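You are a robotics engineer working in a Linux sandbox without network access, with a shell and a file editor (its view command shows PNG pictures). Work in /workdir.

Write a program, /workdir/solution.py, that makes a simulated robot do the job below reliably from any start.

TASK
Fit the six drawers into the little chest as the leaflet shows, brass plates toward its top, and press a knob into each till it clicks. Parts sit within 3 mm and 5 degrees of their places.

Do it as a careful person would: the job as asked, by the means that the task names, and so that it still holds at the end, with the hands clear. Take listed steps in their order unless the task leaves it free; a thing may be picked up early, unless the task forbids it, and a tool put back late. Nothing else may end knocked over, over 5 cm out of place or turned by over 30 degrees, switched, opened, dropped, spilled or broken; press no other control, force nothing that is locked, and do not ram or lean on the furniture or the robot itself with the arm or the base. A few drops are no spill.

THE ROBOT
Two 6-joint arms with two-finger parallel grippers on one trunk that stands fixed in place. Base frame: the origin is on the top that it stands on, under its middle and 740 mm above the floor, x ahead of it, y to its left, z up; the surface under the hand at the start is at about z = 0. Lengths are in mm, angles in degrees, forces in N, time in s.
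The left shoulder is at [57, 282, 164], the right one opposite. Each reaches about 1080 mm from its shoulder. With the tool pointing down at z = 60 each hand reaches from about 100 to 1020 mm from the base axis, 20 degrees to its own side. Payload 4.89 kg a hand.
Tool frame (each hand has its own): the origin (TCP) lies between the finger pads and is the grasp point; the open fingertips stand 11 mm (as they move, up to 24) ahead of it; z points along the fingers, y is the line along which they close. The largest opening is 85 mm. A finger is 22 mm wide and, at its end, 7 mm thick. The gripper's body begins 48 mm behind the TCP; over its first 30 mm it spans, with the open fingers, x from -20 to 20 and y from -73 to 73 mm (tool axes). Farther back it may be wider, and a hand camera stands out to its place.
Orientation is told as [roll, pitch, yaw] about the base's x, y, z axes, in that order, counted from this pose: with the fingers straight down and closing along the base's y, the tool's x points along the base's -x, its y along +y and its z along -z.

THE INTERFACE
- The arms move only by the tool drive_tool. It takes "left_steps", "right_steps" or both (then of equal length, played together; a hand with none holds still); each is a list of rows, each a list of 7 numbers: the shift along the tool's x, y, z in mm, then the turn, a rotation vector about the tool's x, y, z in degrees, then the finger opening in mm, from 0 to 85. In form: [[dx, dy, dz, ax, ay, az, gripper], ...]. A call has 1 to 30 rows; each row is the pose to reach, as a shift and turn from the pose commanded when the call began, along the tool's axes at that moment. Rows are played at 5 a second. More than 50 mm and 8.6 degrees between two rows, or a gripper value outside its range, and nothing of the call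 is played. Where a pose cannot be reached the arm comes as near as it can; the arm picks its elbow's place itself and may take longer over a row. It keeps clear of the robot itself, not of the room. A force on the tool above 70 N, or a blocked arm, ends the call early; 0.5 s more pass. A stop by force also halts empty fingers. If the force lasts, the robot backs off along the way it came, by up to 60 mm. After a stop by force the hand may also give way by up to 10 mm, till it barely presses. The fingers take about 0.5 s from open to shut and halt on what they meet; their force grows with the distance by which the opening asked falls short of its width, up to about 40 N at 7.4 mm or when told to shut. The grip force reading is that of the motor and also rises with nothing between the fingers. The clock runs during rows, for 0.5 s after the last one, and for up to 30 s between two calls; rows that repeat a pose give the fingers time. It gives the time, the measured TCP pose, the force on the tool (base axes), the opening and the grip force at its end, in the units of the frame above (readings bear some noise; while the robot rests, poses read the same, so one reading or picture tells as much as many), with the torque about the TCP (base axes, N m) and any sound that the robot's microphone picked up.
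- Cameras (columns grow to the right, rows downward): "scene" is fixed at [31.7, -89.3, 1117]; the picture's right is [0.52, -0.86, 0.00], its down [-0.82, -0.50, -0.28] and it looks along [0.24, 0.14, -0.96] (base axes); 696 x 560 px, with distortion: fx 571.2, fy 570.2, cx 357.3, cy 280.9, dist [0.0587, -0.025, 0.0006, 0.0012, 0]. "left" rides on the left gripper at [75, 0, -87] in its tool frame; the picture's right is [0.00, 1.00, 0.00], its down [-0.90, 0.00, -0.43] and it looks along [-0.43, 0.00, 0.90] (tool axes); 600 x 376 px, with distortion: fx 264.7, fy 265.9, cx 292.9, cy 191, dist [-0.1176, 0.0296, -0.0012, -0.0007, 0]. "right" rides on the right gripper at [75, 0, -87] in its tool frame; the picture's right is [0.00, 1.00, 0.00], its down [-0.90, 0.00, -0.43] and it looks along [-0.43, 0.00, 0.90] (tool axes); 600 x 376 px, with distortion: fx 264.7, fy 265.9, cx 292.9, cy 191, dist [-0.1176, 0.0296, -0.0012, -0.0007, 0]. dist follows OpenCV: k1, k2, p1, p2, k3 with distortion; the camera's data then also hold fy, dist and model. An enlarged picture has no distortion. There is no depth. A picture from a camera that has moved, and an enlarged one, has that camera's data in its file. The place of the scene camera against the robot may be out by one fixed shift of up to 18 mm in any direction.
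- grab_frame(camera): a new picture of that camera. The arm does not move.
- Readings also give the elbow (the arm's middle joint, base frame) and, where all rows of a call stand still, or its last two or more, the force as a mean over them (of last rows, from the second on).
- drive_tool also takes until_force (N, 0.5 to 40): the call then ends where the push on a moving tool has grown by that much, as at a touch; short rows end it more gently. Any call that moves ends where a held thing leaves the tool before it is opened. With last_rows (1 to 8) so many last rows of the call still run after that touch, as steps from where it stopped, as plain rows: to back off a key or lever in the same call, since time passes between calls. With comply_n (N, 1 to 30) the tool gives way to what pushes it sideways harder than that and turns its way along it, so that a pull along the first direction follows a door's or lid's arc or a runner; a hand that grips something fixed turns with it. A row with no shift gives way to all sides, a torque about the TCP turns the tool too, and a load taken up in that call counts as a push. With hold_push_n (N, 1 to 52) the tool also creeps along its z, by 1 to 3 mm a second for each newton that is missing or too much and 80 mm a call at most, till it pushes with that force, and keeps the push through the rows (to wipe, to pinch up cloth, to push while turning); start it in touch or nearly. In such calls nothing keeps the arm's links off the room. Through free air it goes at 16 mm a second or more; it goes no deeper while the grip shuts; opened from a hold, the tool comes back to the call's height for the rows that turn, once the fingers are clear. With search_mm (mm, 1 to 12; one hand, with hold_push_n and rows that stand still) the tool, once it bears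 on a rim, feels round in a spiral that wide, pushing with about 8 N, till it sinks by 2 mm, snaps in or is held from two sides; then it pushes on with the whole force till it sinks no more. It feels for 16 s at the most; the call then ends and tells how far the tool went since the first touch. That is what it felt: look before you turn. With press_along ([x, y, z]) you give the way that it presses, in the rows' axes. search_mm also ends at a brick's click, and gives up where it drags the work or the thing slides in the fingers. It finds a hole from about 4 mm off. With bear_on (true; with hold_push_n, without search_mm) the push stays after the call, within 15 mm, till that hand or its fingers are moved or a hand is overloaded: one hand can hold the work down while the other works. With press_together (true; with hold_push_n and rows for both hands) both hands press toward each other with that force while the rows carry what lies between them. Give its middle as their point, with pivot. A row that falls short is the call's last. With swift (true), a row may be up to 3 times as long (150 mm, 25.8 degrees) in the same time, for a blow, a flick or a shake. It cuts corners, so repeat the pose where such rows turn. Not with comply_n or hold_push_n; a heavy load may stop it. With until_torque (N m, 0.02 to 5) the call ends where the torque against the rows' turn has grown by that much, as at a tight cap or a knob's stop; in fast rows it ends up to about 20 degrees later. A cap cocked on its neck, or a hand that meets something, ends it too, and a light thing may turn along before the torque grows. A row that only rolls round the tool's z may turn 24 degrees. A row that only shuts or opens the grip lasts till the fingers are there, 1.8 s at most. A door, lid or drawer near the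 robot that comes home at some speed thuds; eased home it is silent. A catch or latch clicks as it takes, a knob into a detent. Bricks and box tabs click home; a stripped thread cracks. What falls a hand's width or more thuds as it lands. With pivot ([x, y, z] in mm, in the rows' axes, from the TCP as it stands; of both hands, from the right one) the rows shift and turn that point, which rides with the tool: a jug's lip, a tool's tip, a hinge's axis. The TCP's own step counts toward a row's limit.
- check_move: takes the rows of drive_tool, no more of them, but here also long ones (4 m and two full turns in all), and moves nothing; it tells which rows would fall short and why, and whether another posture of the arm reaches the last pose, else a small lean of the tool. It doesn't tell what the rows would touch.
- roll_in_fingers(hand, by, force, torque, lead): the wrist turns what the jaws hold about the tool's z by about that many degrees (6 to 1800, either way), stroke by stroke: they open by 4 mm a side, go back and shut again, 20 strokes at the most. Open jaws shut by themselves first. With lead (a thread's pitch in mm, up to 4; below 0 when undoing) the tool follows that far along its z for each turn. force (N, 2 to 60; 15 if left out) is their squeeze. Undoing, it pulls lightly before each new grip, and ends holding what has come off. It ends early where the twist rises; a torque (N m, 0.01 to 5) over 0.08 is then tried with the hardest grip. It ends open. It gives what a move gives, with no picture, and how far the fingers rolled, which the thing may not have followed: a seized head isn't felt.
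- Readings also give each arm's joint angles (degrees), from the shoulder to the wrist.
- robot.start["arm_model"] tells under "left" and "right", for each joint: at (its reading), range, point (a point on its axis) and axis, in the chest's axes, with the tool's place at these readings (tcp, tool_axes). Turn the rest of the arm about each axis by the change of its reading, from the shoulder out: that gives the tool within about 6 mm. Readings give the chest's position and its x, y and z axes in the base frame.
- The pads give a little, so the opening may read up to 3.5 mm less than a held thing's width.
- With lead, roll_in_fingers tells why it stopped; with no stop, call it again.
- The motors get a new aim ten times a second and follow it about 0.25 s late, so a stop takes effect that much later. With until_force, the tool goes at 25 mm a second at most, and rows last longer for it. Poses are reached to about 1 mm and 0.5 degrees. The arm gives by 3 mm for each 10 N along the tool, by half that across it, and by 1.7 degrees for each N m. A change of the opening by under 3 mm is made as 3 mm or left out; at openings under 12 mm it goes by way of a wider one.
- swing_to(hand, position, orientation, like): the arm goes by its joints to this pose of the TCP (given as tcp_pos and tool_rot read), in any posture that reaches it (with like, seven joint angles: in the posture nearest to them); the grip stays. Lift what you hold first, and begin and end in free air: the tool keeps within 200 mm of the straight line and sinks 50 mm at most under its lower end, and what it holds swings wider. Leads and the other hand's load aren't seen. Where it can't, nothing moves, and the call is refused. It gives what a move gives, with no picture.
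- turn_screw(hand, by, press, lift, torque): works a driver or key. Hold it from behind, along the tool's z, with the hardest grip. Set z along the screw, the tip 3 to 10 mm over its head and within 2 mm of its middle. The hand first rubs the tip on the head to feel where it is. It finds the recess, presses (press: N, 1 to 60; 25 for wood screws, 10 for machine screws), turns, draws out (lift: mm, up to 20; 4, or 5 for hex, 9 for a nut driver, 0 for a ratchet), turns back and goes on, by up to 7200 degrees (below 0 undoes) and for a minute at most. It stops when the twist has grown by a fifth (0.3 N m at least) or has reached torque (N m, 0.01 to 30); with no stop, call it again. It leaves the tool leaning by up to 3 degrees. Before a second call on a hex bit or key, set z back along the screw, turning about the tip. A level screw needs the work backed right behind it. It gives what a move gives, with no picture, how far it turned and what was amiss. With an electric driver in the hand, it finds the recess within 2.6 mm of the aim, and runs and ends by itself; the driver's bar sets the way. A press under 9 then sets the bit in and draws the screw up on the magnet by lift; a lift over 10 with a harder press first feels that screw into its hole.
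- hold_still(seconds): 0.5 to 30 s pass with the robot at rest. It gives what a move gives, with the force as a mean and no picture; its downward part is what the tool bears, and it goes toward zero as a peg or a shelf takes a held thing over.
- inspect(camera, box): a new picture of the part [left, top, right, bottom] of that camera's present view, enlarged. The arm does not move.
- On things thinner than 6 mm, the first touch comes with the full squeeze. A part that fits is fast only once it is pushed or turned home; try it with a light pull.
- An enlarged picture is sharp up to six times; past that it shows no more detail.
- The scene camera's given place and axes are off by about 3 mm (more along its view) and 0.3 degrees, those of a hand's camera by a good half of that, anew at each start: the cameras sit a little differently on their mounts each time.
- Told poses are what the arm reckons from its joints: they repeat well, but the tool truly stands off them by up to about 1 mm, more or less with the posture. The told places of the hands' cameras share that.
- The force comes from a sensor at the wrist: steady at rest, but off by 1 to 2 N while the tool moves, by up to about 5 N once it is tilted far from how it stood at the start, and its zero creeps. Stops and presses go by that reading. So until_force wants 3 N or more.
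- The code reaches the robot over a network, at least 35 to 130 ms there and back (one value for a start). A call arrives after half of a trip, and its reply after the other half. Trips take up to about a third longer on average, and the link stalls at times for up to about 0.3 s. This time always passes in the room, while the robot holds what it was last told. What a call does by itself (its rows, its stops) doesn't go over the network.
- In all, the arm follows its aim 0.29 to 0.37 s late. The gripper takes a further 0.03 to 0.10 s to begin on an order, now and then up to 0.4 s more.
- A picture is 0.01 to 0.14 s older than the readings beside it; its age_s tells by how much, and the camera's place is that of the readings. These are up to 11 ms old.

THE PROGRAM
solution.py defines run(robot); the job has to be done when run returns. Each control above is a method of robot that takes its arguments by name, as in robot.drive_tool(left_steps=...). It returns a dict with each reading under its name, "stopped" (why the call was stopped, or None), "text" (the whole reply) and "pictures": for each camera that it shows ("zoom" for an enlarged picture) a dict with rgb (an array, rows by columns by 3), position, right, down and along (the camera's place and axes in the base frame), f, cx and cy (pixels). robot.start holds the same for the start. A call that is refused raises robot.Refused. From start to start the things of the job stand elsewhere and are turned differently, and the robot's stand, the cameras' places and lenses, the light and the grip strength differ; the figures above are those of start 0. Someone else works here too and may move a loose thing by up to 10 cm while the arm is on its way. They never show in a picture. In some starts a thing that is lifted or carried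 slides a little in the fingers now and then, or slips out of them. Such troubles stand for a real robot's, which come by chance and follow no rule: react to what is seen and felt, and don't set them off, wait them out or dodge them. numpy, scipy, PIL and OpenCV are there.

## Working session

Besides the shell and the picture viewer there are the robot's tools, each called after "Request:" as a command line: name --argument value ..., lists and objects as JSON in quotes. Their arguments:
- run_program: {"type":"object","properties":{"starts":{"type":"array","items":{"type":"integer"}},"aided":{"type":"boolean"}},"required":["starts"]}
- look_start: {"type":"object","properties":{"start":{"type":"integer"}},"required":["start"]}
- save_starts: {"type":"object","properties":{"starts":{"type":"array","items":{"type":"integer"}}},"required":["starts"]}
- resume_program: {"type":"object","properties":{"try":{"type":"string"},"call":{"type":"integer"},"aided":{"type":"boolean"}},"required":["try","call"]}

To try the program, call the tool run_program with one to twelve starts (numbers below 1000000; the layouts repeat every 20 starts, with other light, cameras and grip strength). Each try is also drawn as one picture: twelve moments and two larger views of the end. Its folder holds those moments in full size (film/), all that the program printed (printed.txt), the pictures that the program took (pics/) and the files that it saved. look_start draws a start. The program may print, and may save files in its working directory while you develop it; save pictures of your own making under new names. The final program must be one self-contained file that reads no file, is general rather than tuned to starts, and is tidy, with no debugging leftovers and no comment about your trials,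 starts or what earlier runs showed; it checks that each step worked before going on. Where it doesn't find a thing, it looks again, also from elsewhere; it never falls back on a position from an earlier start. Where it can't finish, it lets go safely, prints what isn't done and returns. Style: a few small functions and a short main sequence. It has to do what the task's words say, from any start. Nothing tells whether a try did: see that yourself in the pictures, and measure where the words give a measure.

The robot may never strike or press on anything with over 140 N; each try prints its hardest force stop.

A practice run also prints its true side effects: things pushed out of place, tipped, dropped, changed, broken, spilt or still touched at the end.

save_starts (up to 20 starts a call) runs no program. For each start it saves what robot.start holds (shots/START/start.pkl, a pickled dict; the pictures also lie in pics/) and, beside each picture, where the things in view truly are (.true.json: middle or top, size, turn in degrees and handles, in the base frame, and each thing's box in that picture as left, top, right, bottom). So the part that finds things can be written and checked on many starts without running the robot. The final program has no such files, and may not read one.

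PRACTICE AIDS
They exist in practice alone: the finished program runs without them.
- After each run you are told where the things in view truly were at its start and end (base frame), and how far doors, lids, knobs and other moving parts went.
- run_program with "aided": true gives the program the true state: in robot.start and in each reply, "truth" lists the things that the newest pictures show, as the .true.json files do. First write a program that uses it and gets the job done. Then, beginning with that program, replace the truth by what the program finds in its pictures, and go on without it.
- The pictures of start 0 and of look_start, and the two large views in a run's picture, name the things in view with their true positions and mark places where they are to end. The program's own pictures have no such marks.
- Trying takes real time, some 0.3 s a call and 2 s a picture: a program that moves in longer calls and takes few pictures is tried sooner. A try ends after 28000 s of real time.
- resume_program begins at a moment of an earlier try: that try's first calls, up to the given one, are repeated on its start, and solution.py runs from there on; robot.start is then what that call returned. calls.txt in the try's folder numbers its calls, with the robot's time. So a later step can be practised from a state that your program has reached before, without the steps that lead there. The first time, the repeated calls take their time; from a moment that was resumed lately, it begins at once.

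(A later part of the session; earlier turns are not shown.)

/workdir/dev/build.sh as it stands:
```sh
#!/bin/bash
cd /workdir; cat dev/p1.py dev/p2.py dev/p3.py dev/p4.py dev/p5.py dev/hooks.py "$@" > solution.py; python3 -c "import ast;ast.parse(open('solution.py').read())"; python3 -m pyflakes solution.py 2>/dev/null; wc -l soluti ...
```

```bash
cd /workdir; sed -n 318,410p dev/p5.py; cat dev/p2.py dev/p3.py
```

```text
def resting_poses(bench, part, attitudes):
    """(cost, pose) of the part in these attitudes on free spots of the board."""
    spots = [carry(bench.chest, (x, y, BOARD_Z - RIM_Z)) for x in range(50, 201, 30) for y in range(-360, 361, 30)]
    spots.sort(key=lambda spot: norm(spot - part.pose[:3, 3]))
    for room in (105, 75, 50):
        disc = lathe(*((6, radius) for radius in range(room, 0, -15)))
        for spot in islice((spot for spot in spots if bench.clearance(spot + disc, part) > 3), 0, 18, 6):
            for attitude, yaw in product(attitudes, range(0, 360, 30)):
                pose = turn(z=yaw) @ attitude
                points = carry(pose, part.shape.points)
                yield 105 - room, shift(*(spot - (*points[:, :2].mean(axis=0), points[:, 2].min()))) @ pose


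def stages(bench, part, home):
    """(leans, attitudes, goals, drop) of the steps that lead home, the last first: home, upright, on its side."""
    upright, spins = [np.eye(4)], [turn(z=yaw) for yaw in range(0, 360, 30)]
    if part.shape is KNOB:
        lying = [turn(y=90) @ spin for spin in spins]
        return [((-40, 35), upright, [(0, home @ spin) for spin in spins], 0),
                ((-180, 180), lying, list(resting_poses(bench, part, lying)), 6)]
    lying = [turn(y=90) @ spin for spin in spins[::3]]
    return [((-10, 30), upright, [(0, home)], 18),
            ((-60, 60), upright, list(resting_poses(bench, part, upright)), 0),
            ((-180, 180), lying, list(resting_poses(bench, part, lying)), 0)]


def can_carry(bench, hand, part, pose, grip, goal=None):
    """Whether the arm can pick the part up from this pose and, given a goal, put it there and get away."""
    grasp, lifted = pose @ grip.pose, drawn_out(part, pose) @ pose @ grip.pose
    way = bench.route(bench.take(hand), [hand.aim, grasp @ shift(z=-50)]) + [grasp, lifted]
    if goal is not None:
        seat, away = goal @ grip.pose, goal @ grip.pose @ shift(z=-55)
        way += bench.route(hand, [lifted, shift(z=80) @ seat], part, inv(grip.pose))
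        way += [seat, away] + bench.route(hand, [away, hand.rest])
    return hand.reaches(way)


def moves(bench, part, pose, steps):
    """The (hand, grip, goal) that take the part from this pose as near to the first of the steps as can be."""
    for number, (leans, attitudes, goals, drop) in enumerate(steps):
        options = sorted(((cost + extra + slant + strain(hand, goal @ grip.pose), hand, grip, index)
                          for cost, hand, grip in islice(picks(bench, part, pose, leans, attitudes), 40)
                          for index, (extra, goal) in enumerate(goals)
                          if (slant := slant_cost(goal @ grip.pose, part.shape)) < np.inf),
                         key=lambda option: option[0])
        can_pick = cache(lambda hand, grip: can_carry(bench, hand, part, pose, grip))
        leads_on = cache(lambda index: number == 0 or any(moves(bench, part, goals[index][1], steps[:number])))
        likely = ((hand, grip, goals[index][1]) for cost, hand, grip, index in options if cost < np.inf
                  and release_height(bench, hand, part, goals[index][1] @ grip.pose, grip.width) <= drop
                  and can_pick(hand, grip) and leads_on(index))
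        for hand, grip, goal in islice(likely, 40):
            if can_carry(bench, hand, part, pose, grip, goal):
                yield hand, grip, goal


def plan(bench, part, home):
    """The next move as (part, hand, grip, goal): of this part, or else of one that is in its way."""
    for move in moves(bench, part, part.pose, stages(bench, part, home)):
        return part, *move
    for other in sorted(bench.loose, key=lambda other: norm(other.pose[:3, 3] - part.pose[:3, 3])):
        if other is not part and norm(other.pose[:3, 3] - part.pose[:3, 3]) < 140:
            for move in moves(bench, other, other.pose, stages(bench, other, home)[1:]):
                return other, *move
    return None


def sweeps(bench, part):
    """(hand, first pose, last pose) of strokes of the shut fingers that push the part to where it can be gripped."""
    points = carry(part.pose, part.shape.points)
    middle = (points.min(axis=0) + points.max(axis=0)) / 2
    for length, yaw in product((40, 80, 160, 240), bench.chance.permutation(range(0, 360, 30))):
        frame = placed_at(bench.chest @ turn(z=yaw), middle)
        way, behind = frame[:3, 0], carry(inv(frame), points)[:, 0].min() - 19
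        track = np.concatenate([points + along * way for along in range(0, length + 1, 10)])
        moved = shift(*length * way) @ part.pose
        if bench.clearance(track, part) < min(0, bench.clearance(points, part)) - 1:
            continue
        if not any(picks(bench, part, moved, (-180, 180), [moved])):
            continue
        for z, y, lean, side in product((-3, 2, 6), (0, 4, -4), (0, 25, -25, 50, -50), (90, -90)):
            first = frame @ tool((behind, y, z), side, lean) @ shift(z=-fingertip(0))
            last = shift(*(length + 10) * way) @ first
            for hand in bench.nearest_hands(middle):
                poses = [first] + hand.path(first, [last], 20)
                if (all(strain(hand, pose) < np.inf and bench.clearance(hand.points(pose, 0), part) > 1 for pose in poses)
                        and bench.take(hand).reaches(bench.route(hand, [hand.aim, first]) + bench.route(hand, [last, hand.rest]))):
                    yield hand, first, last


def release_height(bench, hand, part, pose, width):
    """How far above this tool pose the fingers have room to let go."""
    points = hand.points(pose, width + 7)


# ---------------------------------------------------------------- pictures

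def tints_of(rgb):
    rgb = cv2.GaussianBlur(rgb, (0, 0), 0.8)
    levels = np.log(rgb + 2) - 0.1 * np.log(270 - rgb)      # undoes the fading of bright tones
    return levels[..., [0, 2]] - levels[..., 1:2]


def colour_cast(views):
    """A camera's cast, from the wooden board that fills much of these views."""
    tints = np.concatenate([tints_of(view.rgb).reshape(-1, 2) for view in views])
    wood = np.array(TINTS['wood'])
    for radius in (0.25, 0.15, 0.1, 0.1):
        wood = np.median(tints[norm(tints - wood, axis=1) < radius], axis=0)
    return wood - TINTS['wood']


def fill(mask, pixels, value):
    hull = cv2.convexHull(np.rint(np.clip(pixels, -9999, 9999) * 16).astype(np.int32))
    cv2.fillConvexPoly(mask, hull, value, cv2.LINE_8, 4)


def sample(image, pixels):
    flat = pixels.reshape(len(pixels), -1, 2).astype(np.float32)
    values = cv2.remap(image, flat, None, cv2.INTER_LINEAR, borderMode=cv2.BORDER_REPLICATE)
    return values.reshape(pixels.shape[:-1] + image.shape[2:])


@dataclass(eq=False)
class View:
    """An undistorted picture and its camera."""
    rgb: np.ndarray
    camera: np.ndarray
    focal: float
    centre: np.ndarray
    cast: np.ndarray
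    blockers: list      # convex pieces that stand in front of the scene
    whites: list = ()   # convex pieces that are known to be white

    def project(self, points):
        local = (points - self.camera[:3, 3]) @ self.camera[:3, :3]
        return self.centre + self.focal * local[..., :2] / np.maximum(local[..., 2:], 1)

    def ray(self, pixel):
        way = self.camera[:3, :3] @ np.r_[(pixel - self.centre) / self.focal, 1]
        return way / norm(way)

    def at_height(self, pixel, z):
        way = self.ray(pixel)
        return self.camera[:3, 3] + way * (z - self.camera[2, 3]) / way[2]

    def scale(self, point):
        """Pixels for each mm at this point."""
        return self.focal / ((point - self.camera[:3, 3]) @ self.camera[:3, 2])

    def around(self, point, half, size=96):
        """A small square cut-out that reaches `half` mm from the point."""
        zoom = size / (2 * half * self.scale(point))
        offset = size / 2 - zoom * self.project(point)
        rgb = cv2.GaussianBlur(self.rgb, (0, 0), max(0.3, 0.4 / zoom))
        rgb = cv2.warpAffine(rgb, np.c_[zoom * np.eye(2), offset], (size, size))
        return replace(self, rgb=rgb, focal=zoom * self.focal, centre=zoom * self.centre + offset)

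    def flattened(self, image, plane, size):
        """The image as it lies on the plane's x and y, one mm to a pixel, centred on its origin."""
        x, y = np.meshgrid(np.arange(size[0]) - size[0] // 2, np.arange(size[1]) - size[1] // 2)
        pixels = self.project(carry(plane, np.stack([x, y, 0 * x], axis=-1)))
        return cv2.remap(image, np.float32(pixels), None, cv2.INTER_LINEAR)

    def covered(self, pieces):
        """1 where these convex pieces are."""
        mask = np.zeros(self.rgb.shape[:2], np.float32)
        for piece in pieces:
            fill(mask, self.project(piece), 1)
        return mask

    @cached_property
    def free(self):
        """1 where the scene is seen."""
        return self.rgb.any(axis=2) * (1 - self.covered(self.blockers))

    @cached_property
    def glare(self):
        return np.clip((self.rgb.min(axis=2) - 215) / 20, 0, 1)

    @cached_property
    def shade(self):
        return -np.log(cv2.GaussianBlur(self.rgb.mean(axis=2), (0, 0), 0.8) + 4)

    @cached_property
    def tints(self):
        return tints_of(self.rgb) - np.float32(self.cast)

    @cached_property
    def shares(self):
        """For each known colour, how likely it is that a pixel has it."""
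        tints = self.tints
        cost = dict(grey=(norm(tints - np.float32([0.02, -0.03]), axis=2) / 0.075) ** 2)
        for name, (red, blue) in TINTS.items():
            strength = np.hypot(red, blue)
            along = tints @ np.float32([red, blue]) / strength ** 2
            across = tints @ np.float32([-blue, red]) / strength
            slack = dict(pink=0.3, knob=0.3, wood=0.35).get(name, 0.2)
            cost[name] = (across / (0.045 + 0.04 * strength)) ** 2 + ((along - 1) / slack) ** 2
        odds = {name: np.exp(-value / 2).astype(np.float32) for name, value in cost.items()}
        total = sum(odds.values()) + 0.002
        shares = {name: value / total * self.free for name, value in odds.items()}
        washed_out = self.glare * self.free * (1 - self.covered(self.whites))      # befalls the palest paint
        return dict(shares, pink=np.maximum(shares['pink'], washed_out))

    def blobs(self, colour):
        """(pixel, area) of the patches of this colour."""
        mask = cv2.morphologyEx(np.uint8(self.shares[colour] > 0.5), cv2.MORPH_OPEN, np.ones((3, 3)))
        _, _, stats, pixels = cv2.connectedComponentsWithStats(mask)
        return list(zip(pixels[1:], stats[1:, cv2.CC_STAT_AREA]))


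# ---------------------------------------------------------------- poses from edges

def outline(view, pose, piece, spacing=6):
    """Points on the outline of a convex piece, and their outward normals in the picture."""
    pixels = view.project(carry(pose, piece))
    ring = cv2.convexHull(np.float32(pixels), returnPoints=False)[:, 0]
    ring = np.r_[ring, ring[0]]
    sides = np.diff(pixels[ring], axis=0)
    run = np.r_[0, np.cumsum(norm(sides, axis=1) + 1e-6)]
    count = int(np.clip(run[-1] / spacing, 12, 120))
    at = (np.arange(count) + 0.5) * run[-1] / count
    along = sides[np.searchsorted(run, at) - 1]
    normals = along[:, ::-1] * [1, -1] / (norm(along, axis=1, keepdims=True) + 1e-6)
    return np.stack([np.interp(at, run, piece[ring, axis]) for axis in range(3)], axis=1), normals


def nearest_edges(view, pixels, normals, reach, cue):
    """The best edge within reach along each normal, and its weight. The cue is higher on its inside."""
    steps = np.arange(-reach - 4, reach + 4.1, 0.5)
    lines = pixels[:, None] + normals[:, None] * steps[:, None]
    band = lines[:, :, None] + (normals[:, ::-1] * [1, -1])[:, None, None] * np.arange(-2, 3)[:, None]
    slope = norm(gaussian_filter1d(np.sqrt(sample(view.rgb, band).mean(axis=2) + 2), 2, axis=1, order=1), axis=2)
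    merit = slope * (slope >= np.roll(slope, 1, 1)) * (slope >= np.roll(slope, -1, 1)) * (abs(steps) <= reach)
    if cue is not None:
        cues = sample(cue, band).mean(axis=2)
        merit *= np.clip(2 * (np.roll(cues, 6, 1) - np.roll(cues, -6, 1)), 0, 1)
    rows = np.arange(len(pixels))
    best = np.clip((merit * np.exp(-(steps / reach) ** 2 / 2)).argmax(axis=1), 1, len(steps) - 2)
    before, peak, after = (slope[rows, best + k] for k in (-1, 0, 1))
    offset = steps[best] + np.clip(0.25 * (after - before) / (2 * peak - before - after + 1e-9), -0.5, 0.5)
    return pixels + normals * offset[:, None], np.clip(merit[rows, best] / 0.08 - 0.25, 0, 1)


def match_edges(view, pose, features, reach):
    """Model points, found edge points, normals and weights; each feature hides those after it."""
    free = cv2.erode(view.free, np.ones((5, 5)), borderValue=0)
    matches = []
    for piece, cue in features:
        points, normals = outline(view, pose, piece)
        pixels = view.project(carry(pose, points))
        seen = sample(free, pixels[:, None])[:, 0] > 0.99
        found, weights = nearest_edges(view, pixels, normals, max(2, reach * view.scale(pose[:3, 3])), cue)
        matches.append([values[seen] for values in (points, found, normals, weights)])
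        fill(free, view.project(carry(pose, piece)), 0)
    return [np.concatenate(values) for values in zip(*matches)]


def fit_edges(views, features, pose_in, spread, reaches):
    """The changes, each within about its spread, that lay the features on the pictures' edges.

    pose_in(changes, view) gives the model's pose and features(view, pose) its (piece, cue) pairs.
    Also returns the share of the outline that has an edge under it.
    """
    spread = np.array(spread, float)
    units = np.zeros(len(spread))

    def misses(units, view, points, found, normals):
        pose = pose_in(units * spread, view)
        return ((view.project(carry(pose, points)) - found) * normals).sum(axis=1) / view.scale(pose[:3, 3])

    for reach in reaches:
        poses = [pose_in(units * spread, view) for view in views]
        matches = [match_edges(view, pose, features(view, pose), reach) for view, pose in zip(views, poses)]
        slack = max(0.25, reach / 4)

        def residuals(units):
            errors = [misses(units, view, *match[:3]) / slack for view, match in zip(views, matches)]
            robust = [np.sign(e) * np.sqrt(np.log1p(e * e) * match[3] / 4) for e, match in zip(errors, matches)]
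            return np.concatenate(robust + [units])

        units = least_squares(residuals, units, method='lm', max_nfev=150).x
    hits = np.concatenate([(abs(misses(units, view, *match[:3])) < 0.7) * (match[3] > 0.3)
                           for view, match in zip(views, matches)])
    return units * spread, hits.sum() / (len(hits) + 3)


def shape_of(colour):
    return KNOB if colour == 'knob' else DRAWER


def from_front(view, pose):
    return bool((view.camera[:3, 3] - pose[:3, 3]) @ pose[:3, 2] > 0)


def refine(views, colour, guess, spread=(4, 4, 4, 8, 8, 8), reaches=(4, 2, 1, 1), body=False, axes=np.eye(4)):
    """A part's pose near the guess, from its edges. The spread is given along the axes."""
    def features(view, pose):
        if colour == 'knob':
            cue = view.shade / 2 + view.shares[colour]
            return [(HEAD, cue), (COLLAR, cue), *[(PEG, None)] * body][::1 if from_front(view, pose) else -1]
        paint = view.shares[colour] + (view.glare / 2 if colour == 'pink' else 0)
        marks = [(HOLE, view.shade), (BRASS, None), *[(FACE, None)] * body]
        return marks * from_front(view, pose) + [(FRONT, paint), *[(BODY, None)] * body]

    def pose_in(change, view=None):
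        return frame @ step(change) @ local

    frame = placed_at(axes, guess[:3, 3])
    local = inv(frame) @ guess
    change, share = fit_edges(views, features, pose_in, spread, reaches)
    return pose_in(change), share


def refine_chest(views, guess, cells, spread, reaches=(3, 1.5, 1)):
    """The chest's pose near the guess from its open cells, and the correction of the camera's mount.

    The spread has six values for the chest and six for the mount.
    """
    def pose_in(change, view):
        return view.camera @ inv(step(change[6:])) @ inv(view.camera) @ guess @ step(change[:6])

    def features(view, pose):
        return [(carry(cell, CELL), 2 * view.shade) for cell in cells]

    change, share = fit_edges(views, features, pose_in, spread, reaches)
    return guess @ step(change[:6]), step(change[6:]), share


# ---------------------------------------------------------------- finding things

def spot_chest(views):
    """The chest's rough pose, from its bright rim round six dark cells and the cornice on its top side."""
    best, pose = 0, None
    for view, yaw in product(views, range(-20, 21, 4)):
        pattern = np.zeros((200, 140), np.float32)
        fill(pattern, block((-57, 57), (-93, 93), [0])[:, :2] + (70, 100), 1)
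        fill(pattern, block((57, 65), (-99, 99), [0])[:, :2] + (70, 100), 1)
        for cell in CELLS:
            fill(pattern, carry(cell, CELL)[:, :2] + (70, 100), 0)
        plane = shift(*view.at_height(np.array(view.rgb.shape[1::-1]) / 2, RIM_Z)) @ turn(z=yaw)
        white = view.flattened(view.shares['grey'] * view.rgb[..., 1] ** 2, plane, (400, 600))
        white[::2, ::2] += 500      # keeps blank areas from matching
        for half_turn, template in ((0, pattern), (180, pattern[::-1, ::-1].copy())):
            _, match, _, (x, y) = cv2.minMaxLoc(cv2.matchTemplate(white, template, cv2.TM_CCOEFF_NORMED))
            if match > max(best, 0.5):
                best, pose = match, plane @ shift(x + 70 - 200, y + 100 - 300) @ turn(z=half_turn)
    return pose


def read_panel(view, sheet):
    """From the leaflet's view of the chest from above: the colours in the order of CELLS, and its middle.

    The sheet's x runs up the leaflet and its y to the reader's left; it need only be roughly placed.
    """
    size = (260, 600)
    view = replace(view, whites=[carry(sheet, block((-300, 200), (-400, 400), [0]))])
    paint = view.flattened(sum(view.shares[colour] for colour in PAINTS), sheet, size) > 0.4
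    tints = view.flattened(view.tints, sheet, size)
    _, _, patches, _ = cv2.connectedComponentsWithStats(cv2.morphologyEx(np.uint8(paint), cv2.MORPH_CLOSE, np.ones((7, 7))))
    for x, y, high, wide, area in sorted(patches[1:], key=lambda patch: -patch[4]):
        if not (1.45 < wide / high < 1.9 and 70 < wide < 160 and area > 0.75 * high * wide):
            continue
        seen = []
        for cell in CELLS:
            across, down = (np.arange(-0.35, 0.36, 0.05) + cell[axis, 3] / pitch for axis, pitch in ((0, 53.5), (1, 59.5)))
            patch = tints[np.ix_(np.int32(y + wide * (0.5 + down / 3)), np.int32(x + high * (0.5 + across / 2)))]
            seen.append(np.median(patch, axis=(0, 1)))

        def misfit(colours):
            return norm(np.array(seen) - [PAINTS[colour] for colour in colours], axis=1)

        colours = min(permutations(PAINTS), key=lambda colours: (misfit(colours) ** 2).sum())
        if misfit(colours).max() < 0.4:
            return colours, carry(sheet, [x + (high - size[0]) / 2, y + (wide - size[1]) / 2, 0])
    return None


def paint_mask(view, shape, pose):
    mask = np.zeros_like(view.free)
    for piece in shape.painted:
        fill(mask, view.project(carry(pose, piece)), 1)
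    for piece in shape.marks if from_front(view, pose) else shape.bare:
        fill(mask, view.project(carry(pose, piece)), 0)
    return mask * view.free


def overlap(views, colour, pose):
    """How well a part at this pose accounts for its colour in the views, from 0 to 1."""
    masks = [paint_mask(view, shape_of(colour), pose) for view in views]
    both = sum(np.vdot(mask, view.shares[colour]) for mask, view in zip(masks, views))
    either = sum(mask.sum() + view.shares[colour].sum() for mask, view in zip(masks, views)) - both
    return both / (either + 1)


def centroid(mask):
    moments = cv2.moments(mask)
    return np.array([moments['m10'], moments['m01']]) / max(moments['m00'], 1e-6)


def meeting_point(views, pixels):
    across = [np.eye(3) - np.outer(view.ray(pixel), view.ray(pixel)) for view, pixel in zip(views, pixels)]
    return np.linalg.solve(sum(across), sum(a @ view.camera[:3, 3] for a, view in zip(across, views)))


def nearest_patch(view, colour, point):
    """The pixel of the patch of this colour that is large and near to the point, or None."""
    size = shape_of(colour).size * view.scale(point)
    rated = [(area * np.exp(-(norm(pixel - view.project(point)) / (size + 25 * view.scale(point))) ** 2), tuple(pixel))
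             for pixel, area in view.blobs(colour)]
    merit, pixel = max(rated, default=(0, None))
    return np.array(pixel) if merit > 0.05 * size ** 2 else None


def woodiness(views, pose):
    """How much of a drawer's body, at this pose, is wood in the views."""
    wood = area = 0
    for view in views:
        mask = np.zeros_like(view.free)
        fill(mask, view.project(carry(pose, BODY)), 1)
        fill(mask, view.project(carry(pose, FRONT)), 0)
        wood, area = wood + np.vdot(mask, view.shares['wood']), area + np.vdot(mask, view.free)
    return (wood + 100) / (area + 100)


def attitudes(shape):
    """Orientations that cover all the ways a part can lie."""
    spacing = 30 if shape.round else 18
    for slant in range(0, 181, spacing):
        for way in np.arange(0, 360, spacing / max(np.sin(np.radians(slant)), 0.05)):
            for yaw in range(0, 1 if shape.round else 360, spacing):
                yield turn(z=way) @ turn(y=slant) @ turn(z=yaw)


def rough_poses(cuts, colour):
    """Poses of all attitudes that put the part's paint where the cut-outs show it, the best first."""
    shape = shape_of(colour)
    aim = meeting_point(cuts, [centroid(cut.shares[colour]) for cut in cuts])
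    poses = []
    for attitude in attitudes(shape):
        pose = shift(*aim) @ attitude @ shift(z=-shape.middle)
        drawn = meeting_point(cuts, [centroid(paint_mask(cut, shape, pose)) for cut in cuts])
        poses.append(shift(*(aim - drawn)) @ pose)
    return sorted((pose for pose in poses if carry(pose, shape.points)[:, 2].min() > -0.3 * shape.size),
                  key=lambda pose: -overlap(cuts, colour, pose))


def solve_pose(views, colour, point):
    """The pose of the part that two or more views show near this point, and how well it fits."""
    shape = shape_of(colour)
    sights = [(view, pixel) for view in views if (pixel := nearest_patch(view, colour, point)) is not None]
    if len(sights) < 2:
        return None, 0
    middle = meeting_point(*zip(*sights))
    guesses = rough_poses([view.around(middle, 1.4 * shape.size, 64) for view in views], colour)
    cuts = [view.around(middle, 1.4 * shape.size, 160) for view in views]

    def rated(guess, views, reaches, body):
        pose, share = refine(views, colour, guess, reaches=reaches, body=body)
        fit = (share + overlap(cuts, colour, pose)) / 2
        if shape is KNOB:       # outside a hole it rests in few ways
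            return pose, fit + 0.1 * max(0, 1 - abs(tilt(pose) - np.array([66, 90, 180])).min() / 20)
        return pose, fit - 0.2 * body * (1 - woodiness(views, pose))

    fits = [rated(guess, cuts, (4, 2) if shape is DRAWER else (2, 1), False) for guess in guesses[:20 if shape.round else 5]]
    twins = [pose @ shift(z=shape.middle) @ turn(*half_turn) @ shift(z=-shape.middle)
             for pose, _ in sorted(fits, key=lambda fit: -fit[1])[:2] for half_turn in np.r_[[[0, 0, 0]], 180 * np.eye(3)]]
    fits = [rated(twin, views, (2.5, 1.5, 1), True) for twin in twins
            if carry(twin, shape.points)[:, 2].min() > -8 and overlap(cuts, colour, twin) > 0.25]
    return max(fits, key=lambda fit: fit[1], default=(None, 0))
```

```bash
cd /workdir; cat dev/drop.py /tmp/rate.py dev/tplan.py dev/fake.py dev/sum.sh dev/ev.sh; ls
```

```text
# ---- development only: lets each part fall once on its way, to practise the recovery
import zlib
DROPS = dict(rng=None, done=set())
real_look_past_load = look_past_load


def look_past_load(bench, hand, goal, rise, back, target, half):
    if DROPS['rng'] is None:
        DROPS['rng'] = np.random.default_rng(zlib.crc32(hand.lens['rgb'].tobytes()))
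    rng = DROPS['rng']
    if len(bench.fitted) not in DROPS['done']:
        DROPS['done'].add(len(bench.fitted))
        if rng.random() < DROP_RATE[hand.load.shape is KNOB]:
            above = shift(z=rise) @ goal @ inv(hand.held)
            way = bench.route(hand, [hand.aim, shift(*-back * level(above)[:3, 0]) @ above], hand.load, hand.held)
            poses = hand.path(hand.aim, way, 30)
            k = rng.integers(1, len(poses) + 1)
            first = max(0, k - 12)
            for i in range(0, first, 20):
                hand.drive(poses[i:min(first, i + 20)])
            part = (poses + poses[-1:] * 4)[first:k + 4]
            rows = hand.rows(part)
            for row in rows[hand.side + '_steps'][max(0, k - first - 1):]:
                row[6] = min(85., hand.opening + 10)
            hand.load = None
            hand.read(hand.robot.drive_tool(**rows))
            hand.aim = hand.pose
            note('DROPPED at', poses[k - 1], '')
            hand.jaws(0)
            raise Setback('dropped')
    return real_look_past_load(bench, hand, goal, rise, back, target, half)
DROP_RATE=(0.1,0.35)
src=open('/workdir/dev/fake.py').read()
exec(src[:src.index('def find_parts')])
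b=Bench(robot); b.chest=CH; b.sheet=shift(B[0]+175+17+31,B[1]-130,61)@turn(y=-63)
for h in b.hands: h.aim=h.pose=h.rest
b.fitted=[Part(c,CH@cell@DRAWER_IN_CELL) for c,cell in zip(PAINTS,CELLS)]
b.fitted+=[Part('knob',b.fitted[i].pose@KNOB_IN_DRAWER) for i in (2,5,0)]
home=b.fitted[1].pose@KNOB_IN_DRAWER
def K(x,y,z,slant,way=0): return placed_at(turn(z=way)@turn(y=slant),carry(CH,(x,y,z-86)))
for name,P in [('132',K(11.6,-119.7,25.6,90,-163)),('far side of chest',K(88,30,25,66,100)),('beside rack',K(-4,270,25,66,100)),('beside rack 2',K(-5,270,26,66,-90)),('beside chest 66',K(0,115,26,66,0)),
   ('gutter',K(262,-176,9,90,-86)),('gutter mid',K(262,0,10,90,-86)),('gutter high',K(259,-135,17.5,90,-92)),('gutter 66',K(262,0,11,66,90)),('between rack and chest',K(-30,170,26,66,0)),('feet',K(-88,20,26,66,90)),('corner',K(46,104,26,66,180))]:
    part=Part('knob',P); b.loose=[part]; t=time.time()
    m=plan(b,part,home)
    if m: _,h,g,goal=m; print(name,'->',h.side,g.lean,g.cost,fmt(P@g.pose),'%.1fs'%(time.time()-t))
    else: print(name,'NO GRIP','%.1fs'%(time.time()-t),[(h.side,fmt(f),fmt(l[:3,3])) for h,f,l in islice(sweeps(b,part),1)],'%.1fs'%(time.time()-t))
# smoke test of the motion half with perception stubbed out
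import pickle,sys,os,time,json,glob
os.makedirs('/tmp/fk',exist_ok=True); os.chdir('/tmp/fk')
if os.path.exists('log.txt'): os.remove('log.txt')
exec(open('/workdir/solution.py').read())
S=int(sys.argv[1])
start=pickle.load(open(f'/workdir/shots/{S}/start.pkl','rb'))
def truth0(s):
    out={}
    for f in glob.glob(f'/workdir/shots/{s%20}/pics/*.true.json'):
        j=json.load(open(f))
        for t in (j if isinstance(j,list) else [v for x in j.values() if isinstance(x,list) for v in x]): out[t['name']+str(t['centre'])]=t
    return list(out.values())
T=truth0(S)
class Robot:
    class Refused(Exception): pass
    def __init__(s):
        s.start=start; s.t=0; s.calls=0; s.pics=0
        s.pose={h:shift(*start[h+'_tcp_pos'])@DOWN for h in('left','right')}; s.o={'left':85,'right':85}
    def reply(s,text=''):
        r=dict(text=text,stopped=None,clock=round(s.t,1))
        for h in s.pose:
            r[h+'_tcp_pos']=s.pose[h][:3,3]; r[h+'_tool_rot']=Rotation.from_matrix((s.pose[h]@DOWN)[:3,:3]).as_euler('xyz',degrees=True)
            r[h+'_opening']=s.o[h]; r[h+'_ft_force']=[0,0,0]; r[h+'_ft_torque']=[0,0,0]
        return r
    def drive_tool(s,left_steps=None,right_steps=None,**k):
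        h,rows=('left',left_steps) if left_steps else ('right',right_steps)
        assert 1<=len(rows)<=30,len(rows)
        prev=np.eye(4)
        for r in rows:
            d=six_of(inv(prev)@step(r[:6])); prev=step(r[:6])
            assert norm(d[:3])<=50 and norm(d[3:])<=8.6,d
        s.pose[h]=s.pose[h]@prev; s.o[h]=rows[-1][6] or s.width; s.t+=0.5+len(rows)*.2; s.calls+=1
        return s.reply('heard: snap' if k.get('until_force',0)>20 else '')
    def check_move(s,**k):
        assert len(list(k.values())[0])<=30; s.calls+=1
        return 'every row is in reach'
    def inspect(s,camera,box):
        s.pics+=1
        assert 0<=box[0]<box[2]<=600 and 0<=box[1]<box[3]<=376,box
        C=s.pose[camera]@inv(shift(*start[camera+'_tcp_pos'])@DOWN)@camera_of(start['pictures'][camera])
        return {'pictures':{'zoom':dict(rgb=np.full((20,20,3),100,np.uint8),position=C[:3,3],right=C[:3,0],down=C[:3,1],along=C[:3,2],f=500,cx=10,cy=10)}}
robot=Robot()
B=[t['centre'] for t in T if 'board' in t['name']][0]; CH=shift(B[0]-75.5,B[1],86)
spot_chest=lambda v:CH
colour_cast=lambda v:np.zeros(2)
refine_chest=lambda v,g,*a:(g,np.eye(4),1)
refine=lambda v,c,g,*a:(g,1)
def read_panel(view,plane): return list(PAINTS),np.array([B[0]+175+17+31,B[1]-130,61])
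def find_parts(bench,fv=None):
    if not fv: return
    for t in T:
        if 'drawer' in t['name'] and t['name'].split()[1] in PAINTS:
            P=shift(*t['centre'])@turn(z=t['yaw']+90)
            if t['centre'][2]<40: P=P@turn(y=float(sys.argv[2]) if len(sys.argv)>2 else 90); 
            bench.loose.append(Part(t['name'].split()[1],P@shift(z=36)))
            list(islice(bench.views(bench.nearest_hands(P[:3,3])[0],P[:3,3],240,95,[(65, 0), (-65, 0), (0, 48), (0, 25)]),2))
    bench.loose+=[Part('knob',CH@s) for s in SLOTS[:6]]
    print([(p.colour,fmt(p.pose)) for p in bench.loose[:6]])
def examine(bench,colour,point): return [p.pose for p in bench.loose if norm(p.pose[:3,3]-point)<1e-6][0]
pu=pick_up
def pick_up(bench,hand,part,grip): robot.width=grip.width; pu(bench,hand,part,grip)
run(robot); print(robot.t,robot.calls,robot.pics)
#!/bin/bash
# sum.sh RUN : one paragraph of setbacks for each start
for d in /workdir/runs/$1_start*; do echo -n "== ${d##*start}: "; grep '^# SETBACK\|^# DROPPED\|^# RIM\|^# FACE\|^# PUSHED\|^# ROLL' $d/log.txt | sed -E 's/^# (SETBACK )?//; s/DROPPED at <\[([^]]*)\].* (v[0-9]+)/DROP(\1)\2/; s/\.[0-9]+//g; s/ (a|the) (part|fingers|knob|arm)//; s/ was found//; s/ out of the fingers//' | grep -v dropped | awk '{k=$0; sub(/ v[0-9]+$/,"",k); if(k==p){n++} else {if(n>1)printf "x%d",n; printf "; %s",$0; n=1}; p=k} END{if(n>1)printf "x%d",n}' | cut -c3-600; echo; done | grep -v '^$'
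#!/bin/bash
# ev.sh run pattern nth lines : condensed events from the nth match on
grep '^#' /workdir/runs/$1/log.txt | grep -v '^# found' | awk -v p="$2" -v n="$3" -v m="$4" '$0~p{c++} c>=n&&k++<m' | sed -E 's/0\.00/0/g; s/-0([ \]])/0\1/g; s/(\.[0-9])[0-9]([ \]])/\1\2/g; s/^# //' | cut -c1-${5:-150}
dev
pics
runs
shots
solution.py
start0
```

```bash
cd /workdir; dev/build.sh; python3 dev/fake.py 0; python3 dev/fake.py 3 | tail -3; dev/build.sh dev/drop.py /tmp/rate.py; sed -n 295,318p dev/p5.py | cut -c1-200; grep -n "def picks" -A22 dev/p5.py | tail -3
```

```text
1429 solution.py
[('red', '<[413.0 -174.0 87.0 0.00 0.00 158.0]>'), ('yellow', '<[306.0 323.0 87.0 -0.00 -0.00 -116.0]>'), ('green', '<[344.0 -323.0 87.0 0.00 0.00 38.0]>'), ('blue', '<[370.0 62.0 87.0 -0.00 -0.00 -93.0]>'), ('purple', '<[284.9 603.8 24.0] tilt 90 to 132 xz -1.00>'), ('pink', '<[382.0 -11.0 87.0 -0.00 -0.00 -173.0]>')]
cpu 15 setbacks 0
414.69999999999976 308 67
[('red', '<[392.0 -279.0 87.0 0.00 0.00 104.0]>'), ('yellow', '<[454.0 536.0 87.0 0.00 0.00 151.0]>'), ('green', '<[477.0 -250.0 87.0 0.00 0.00 117.0]>'), ('blue', '<[472.0 294.0 87.0 0.00 0.00 117.0]>'), ('purple', '<[343.0 481.0 87.0 -0.00 -0.00 -131.0]>'), ('pink', '<[462.0 35.0 87.0 -0.00 -0.00 -130.0]>')]
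cpu 12 setbacks 0
390.29999999999984 286 65
1463 solution.py

def strain(hand, pose):
    """How awkward a tool pose is for this arm."""
    twist, radius = abs(hand.yaw(pose) - hand.heading(pose)), hand.radius(pose)
    if twist > 170 or radius < 205:
        return np.inf
    return twist / 15 + max(0, 240 - radius) + norm(pose[:2, 3] - hand.base) / 8


def picks(bench, part, pose, leans, attitudes):
    """(cost, hand, grip) of the ways to take the part, with a lean in that range, to one of these attitudes."""
    whim = 25 * max(0, bench.setbacks - 1)      # so that a way that fails isn't tried over and over
    ways = []
    for grip in grips(part.shape):
        grasp = pose @ grip.pose
        if leans[0] <= grip.lean <= leans[1] and (cost := grip.cost + slant_cost(grasp, part.shape)) < np.inf:
            if (later := min(slant_cost(attitude @ grip.pose, part.shape) for attitude in attitudes)) < np.inf:
                ways += [(cost + strain(hand, grasp) + bench.chance.uniform(0, whim), later, hand, grip) for hand in bench.hands]
    for cost, _, hand, grip in sorted((way for way in ways if way[0] < np.inf), key=lambda way: way[0] + way[1]):
        way_in = [hand.points(pose @ grip.pose @ shift(z=-back), grip.width + 12) for back in (0, 25, 50)]
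        if (gap := bench.clearance(np.concatenate(way_in), part)) > 1.5:
            yield cost + 6 * max(0, 6 - gap), hand, grip


324-        disc = lathe(*((6, radius) for radius in range(room, 0, -15)))
325-        for spot in islice((spot for spot in spots if bench.clearance(spot + disc, part) > 3), 0, 18, 6):
326-            for attitude, yaw in product(attitudes, range(0, 360, 30)):
```

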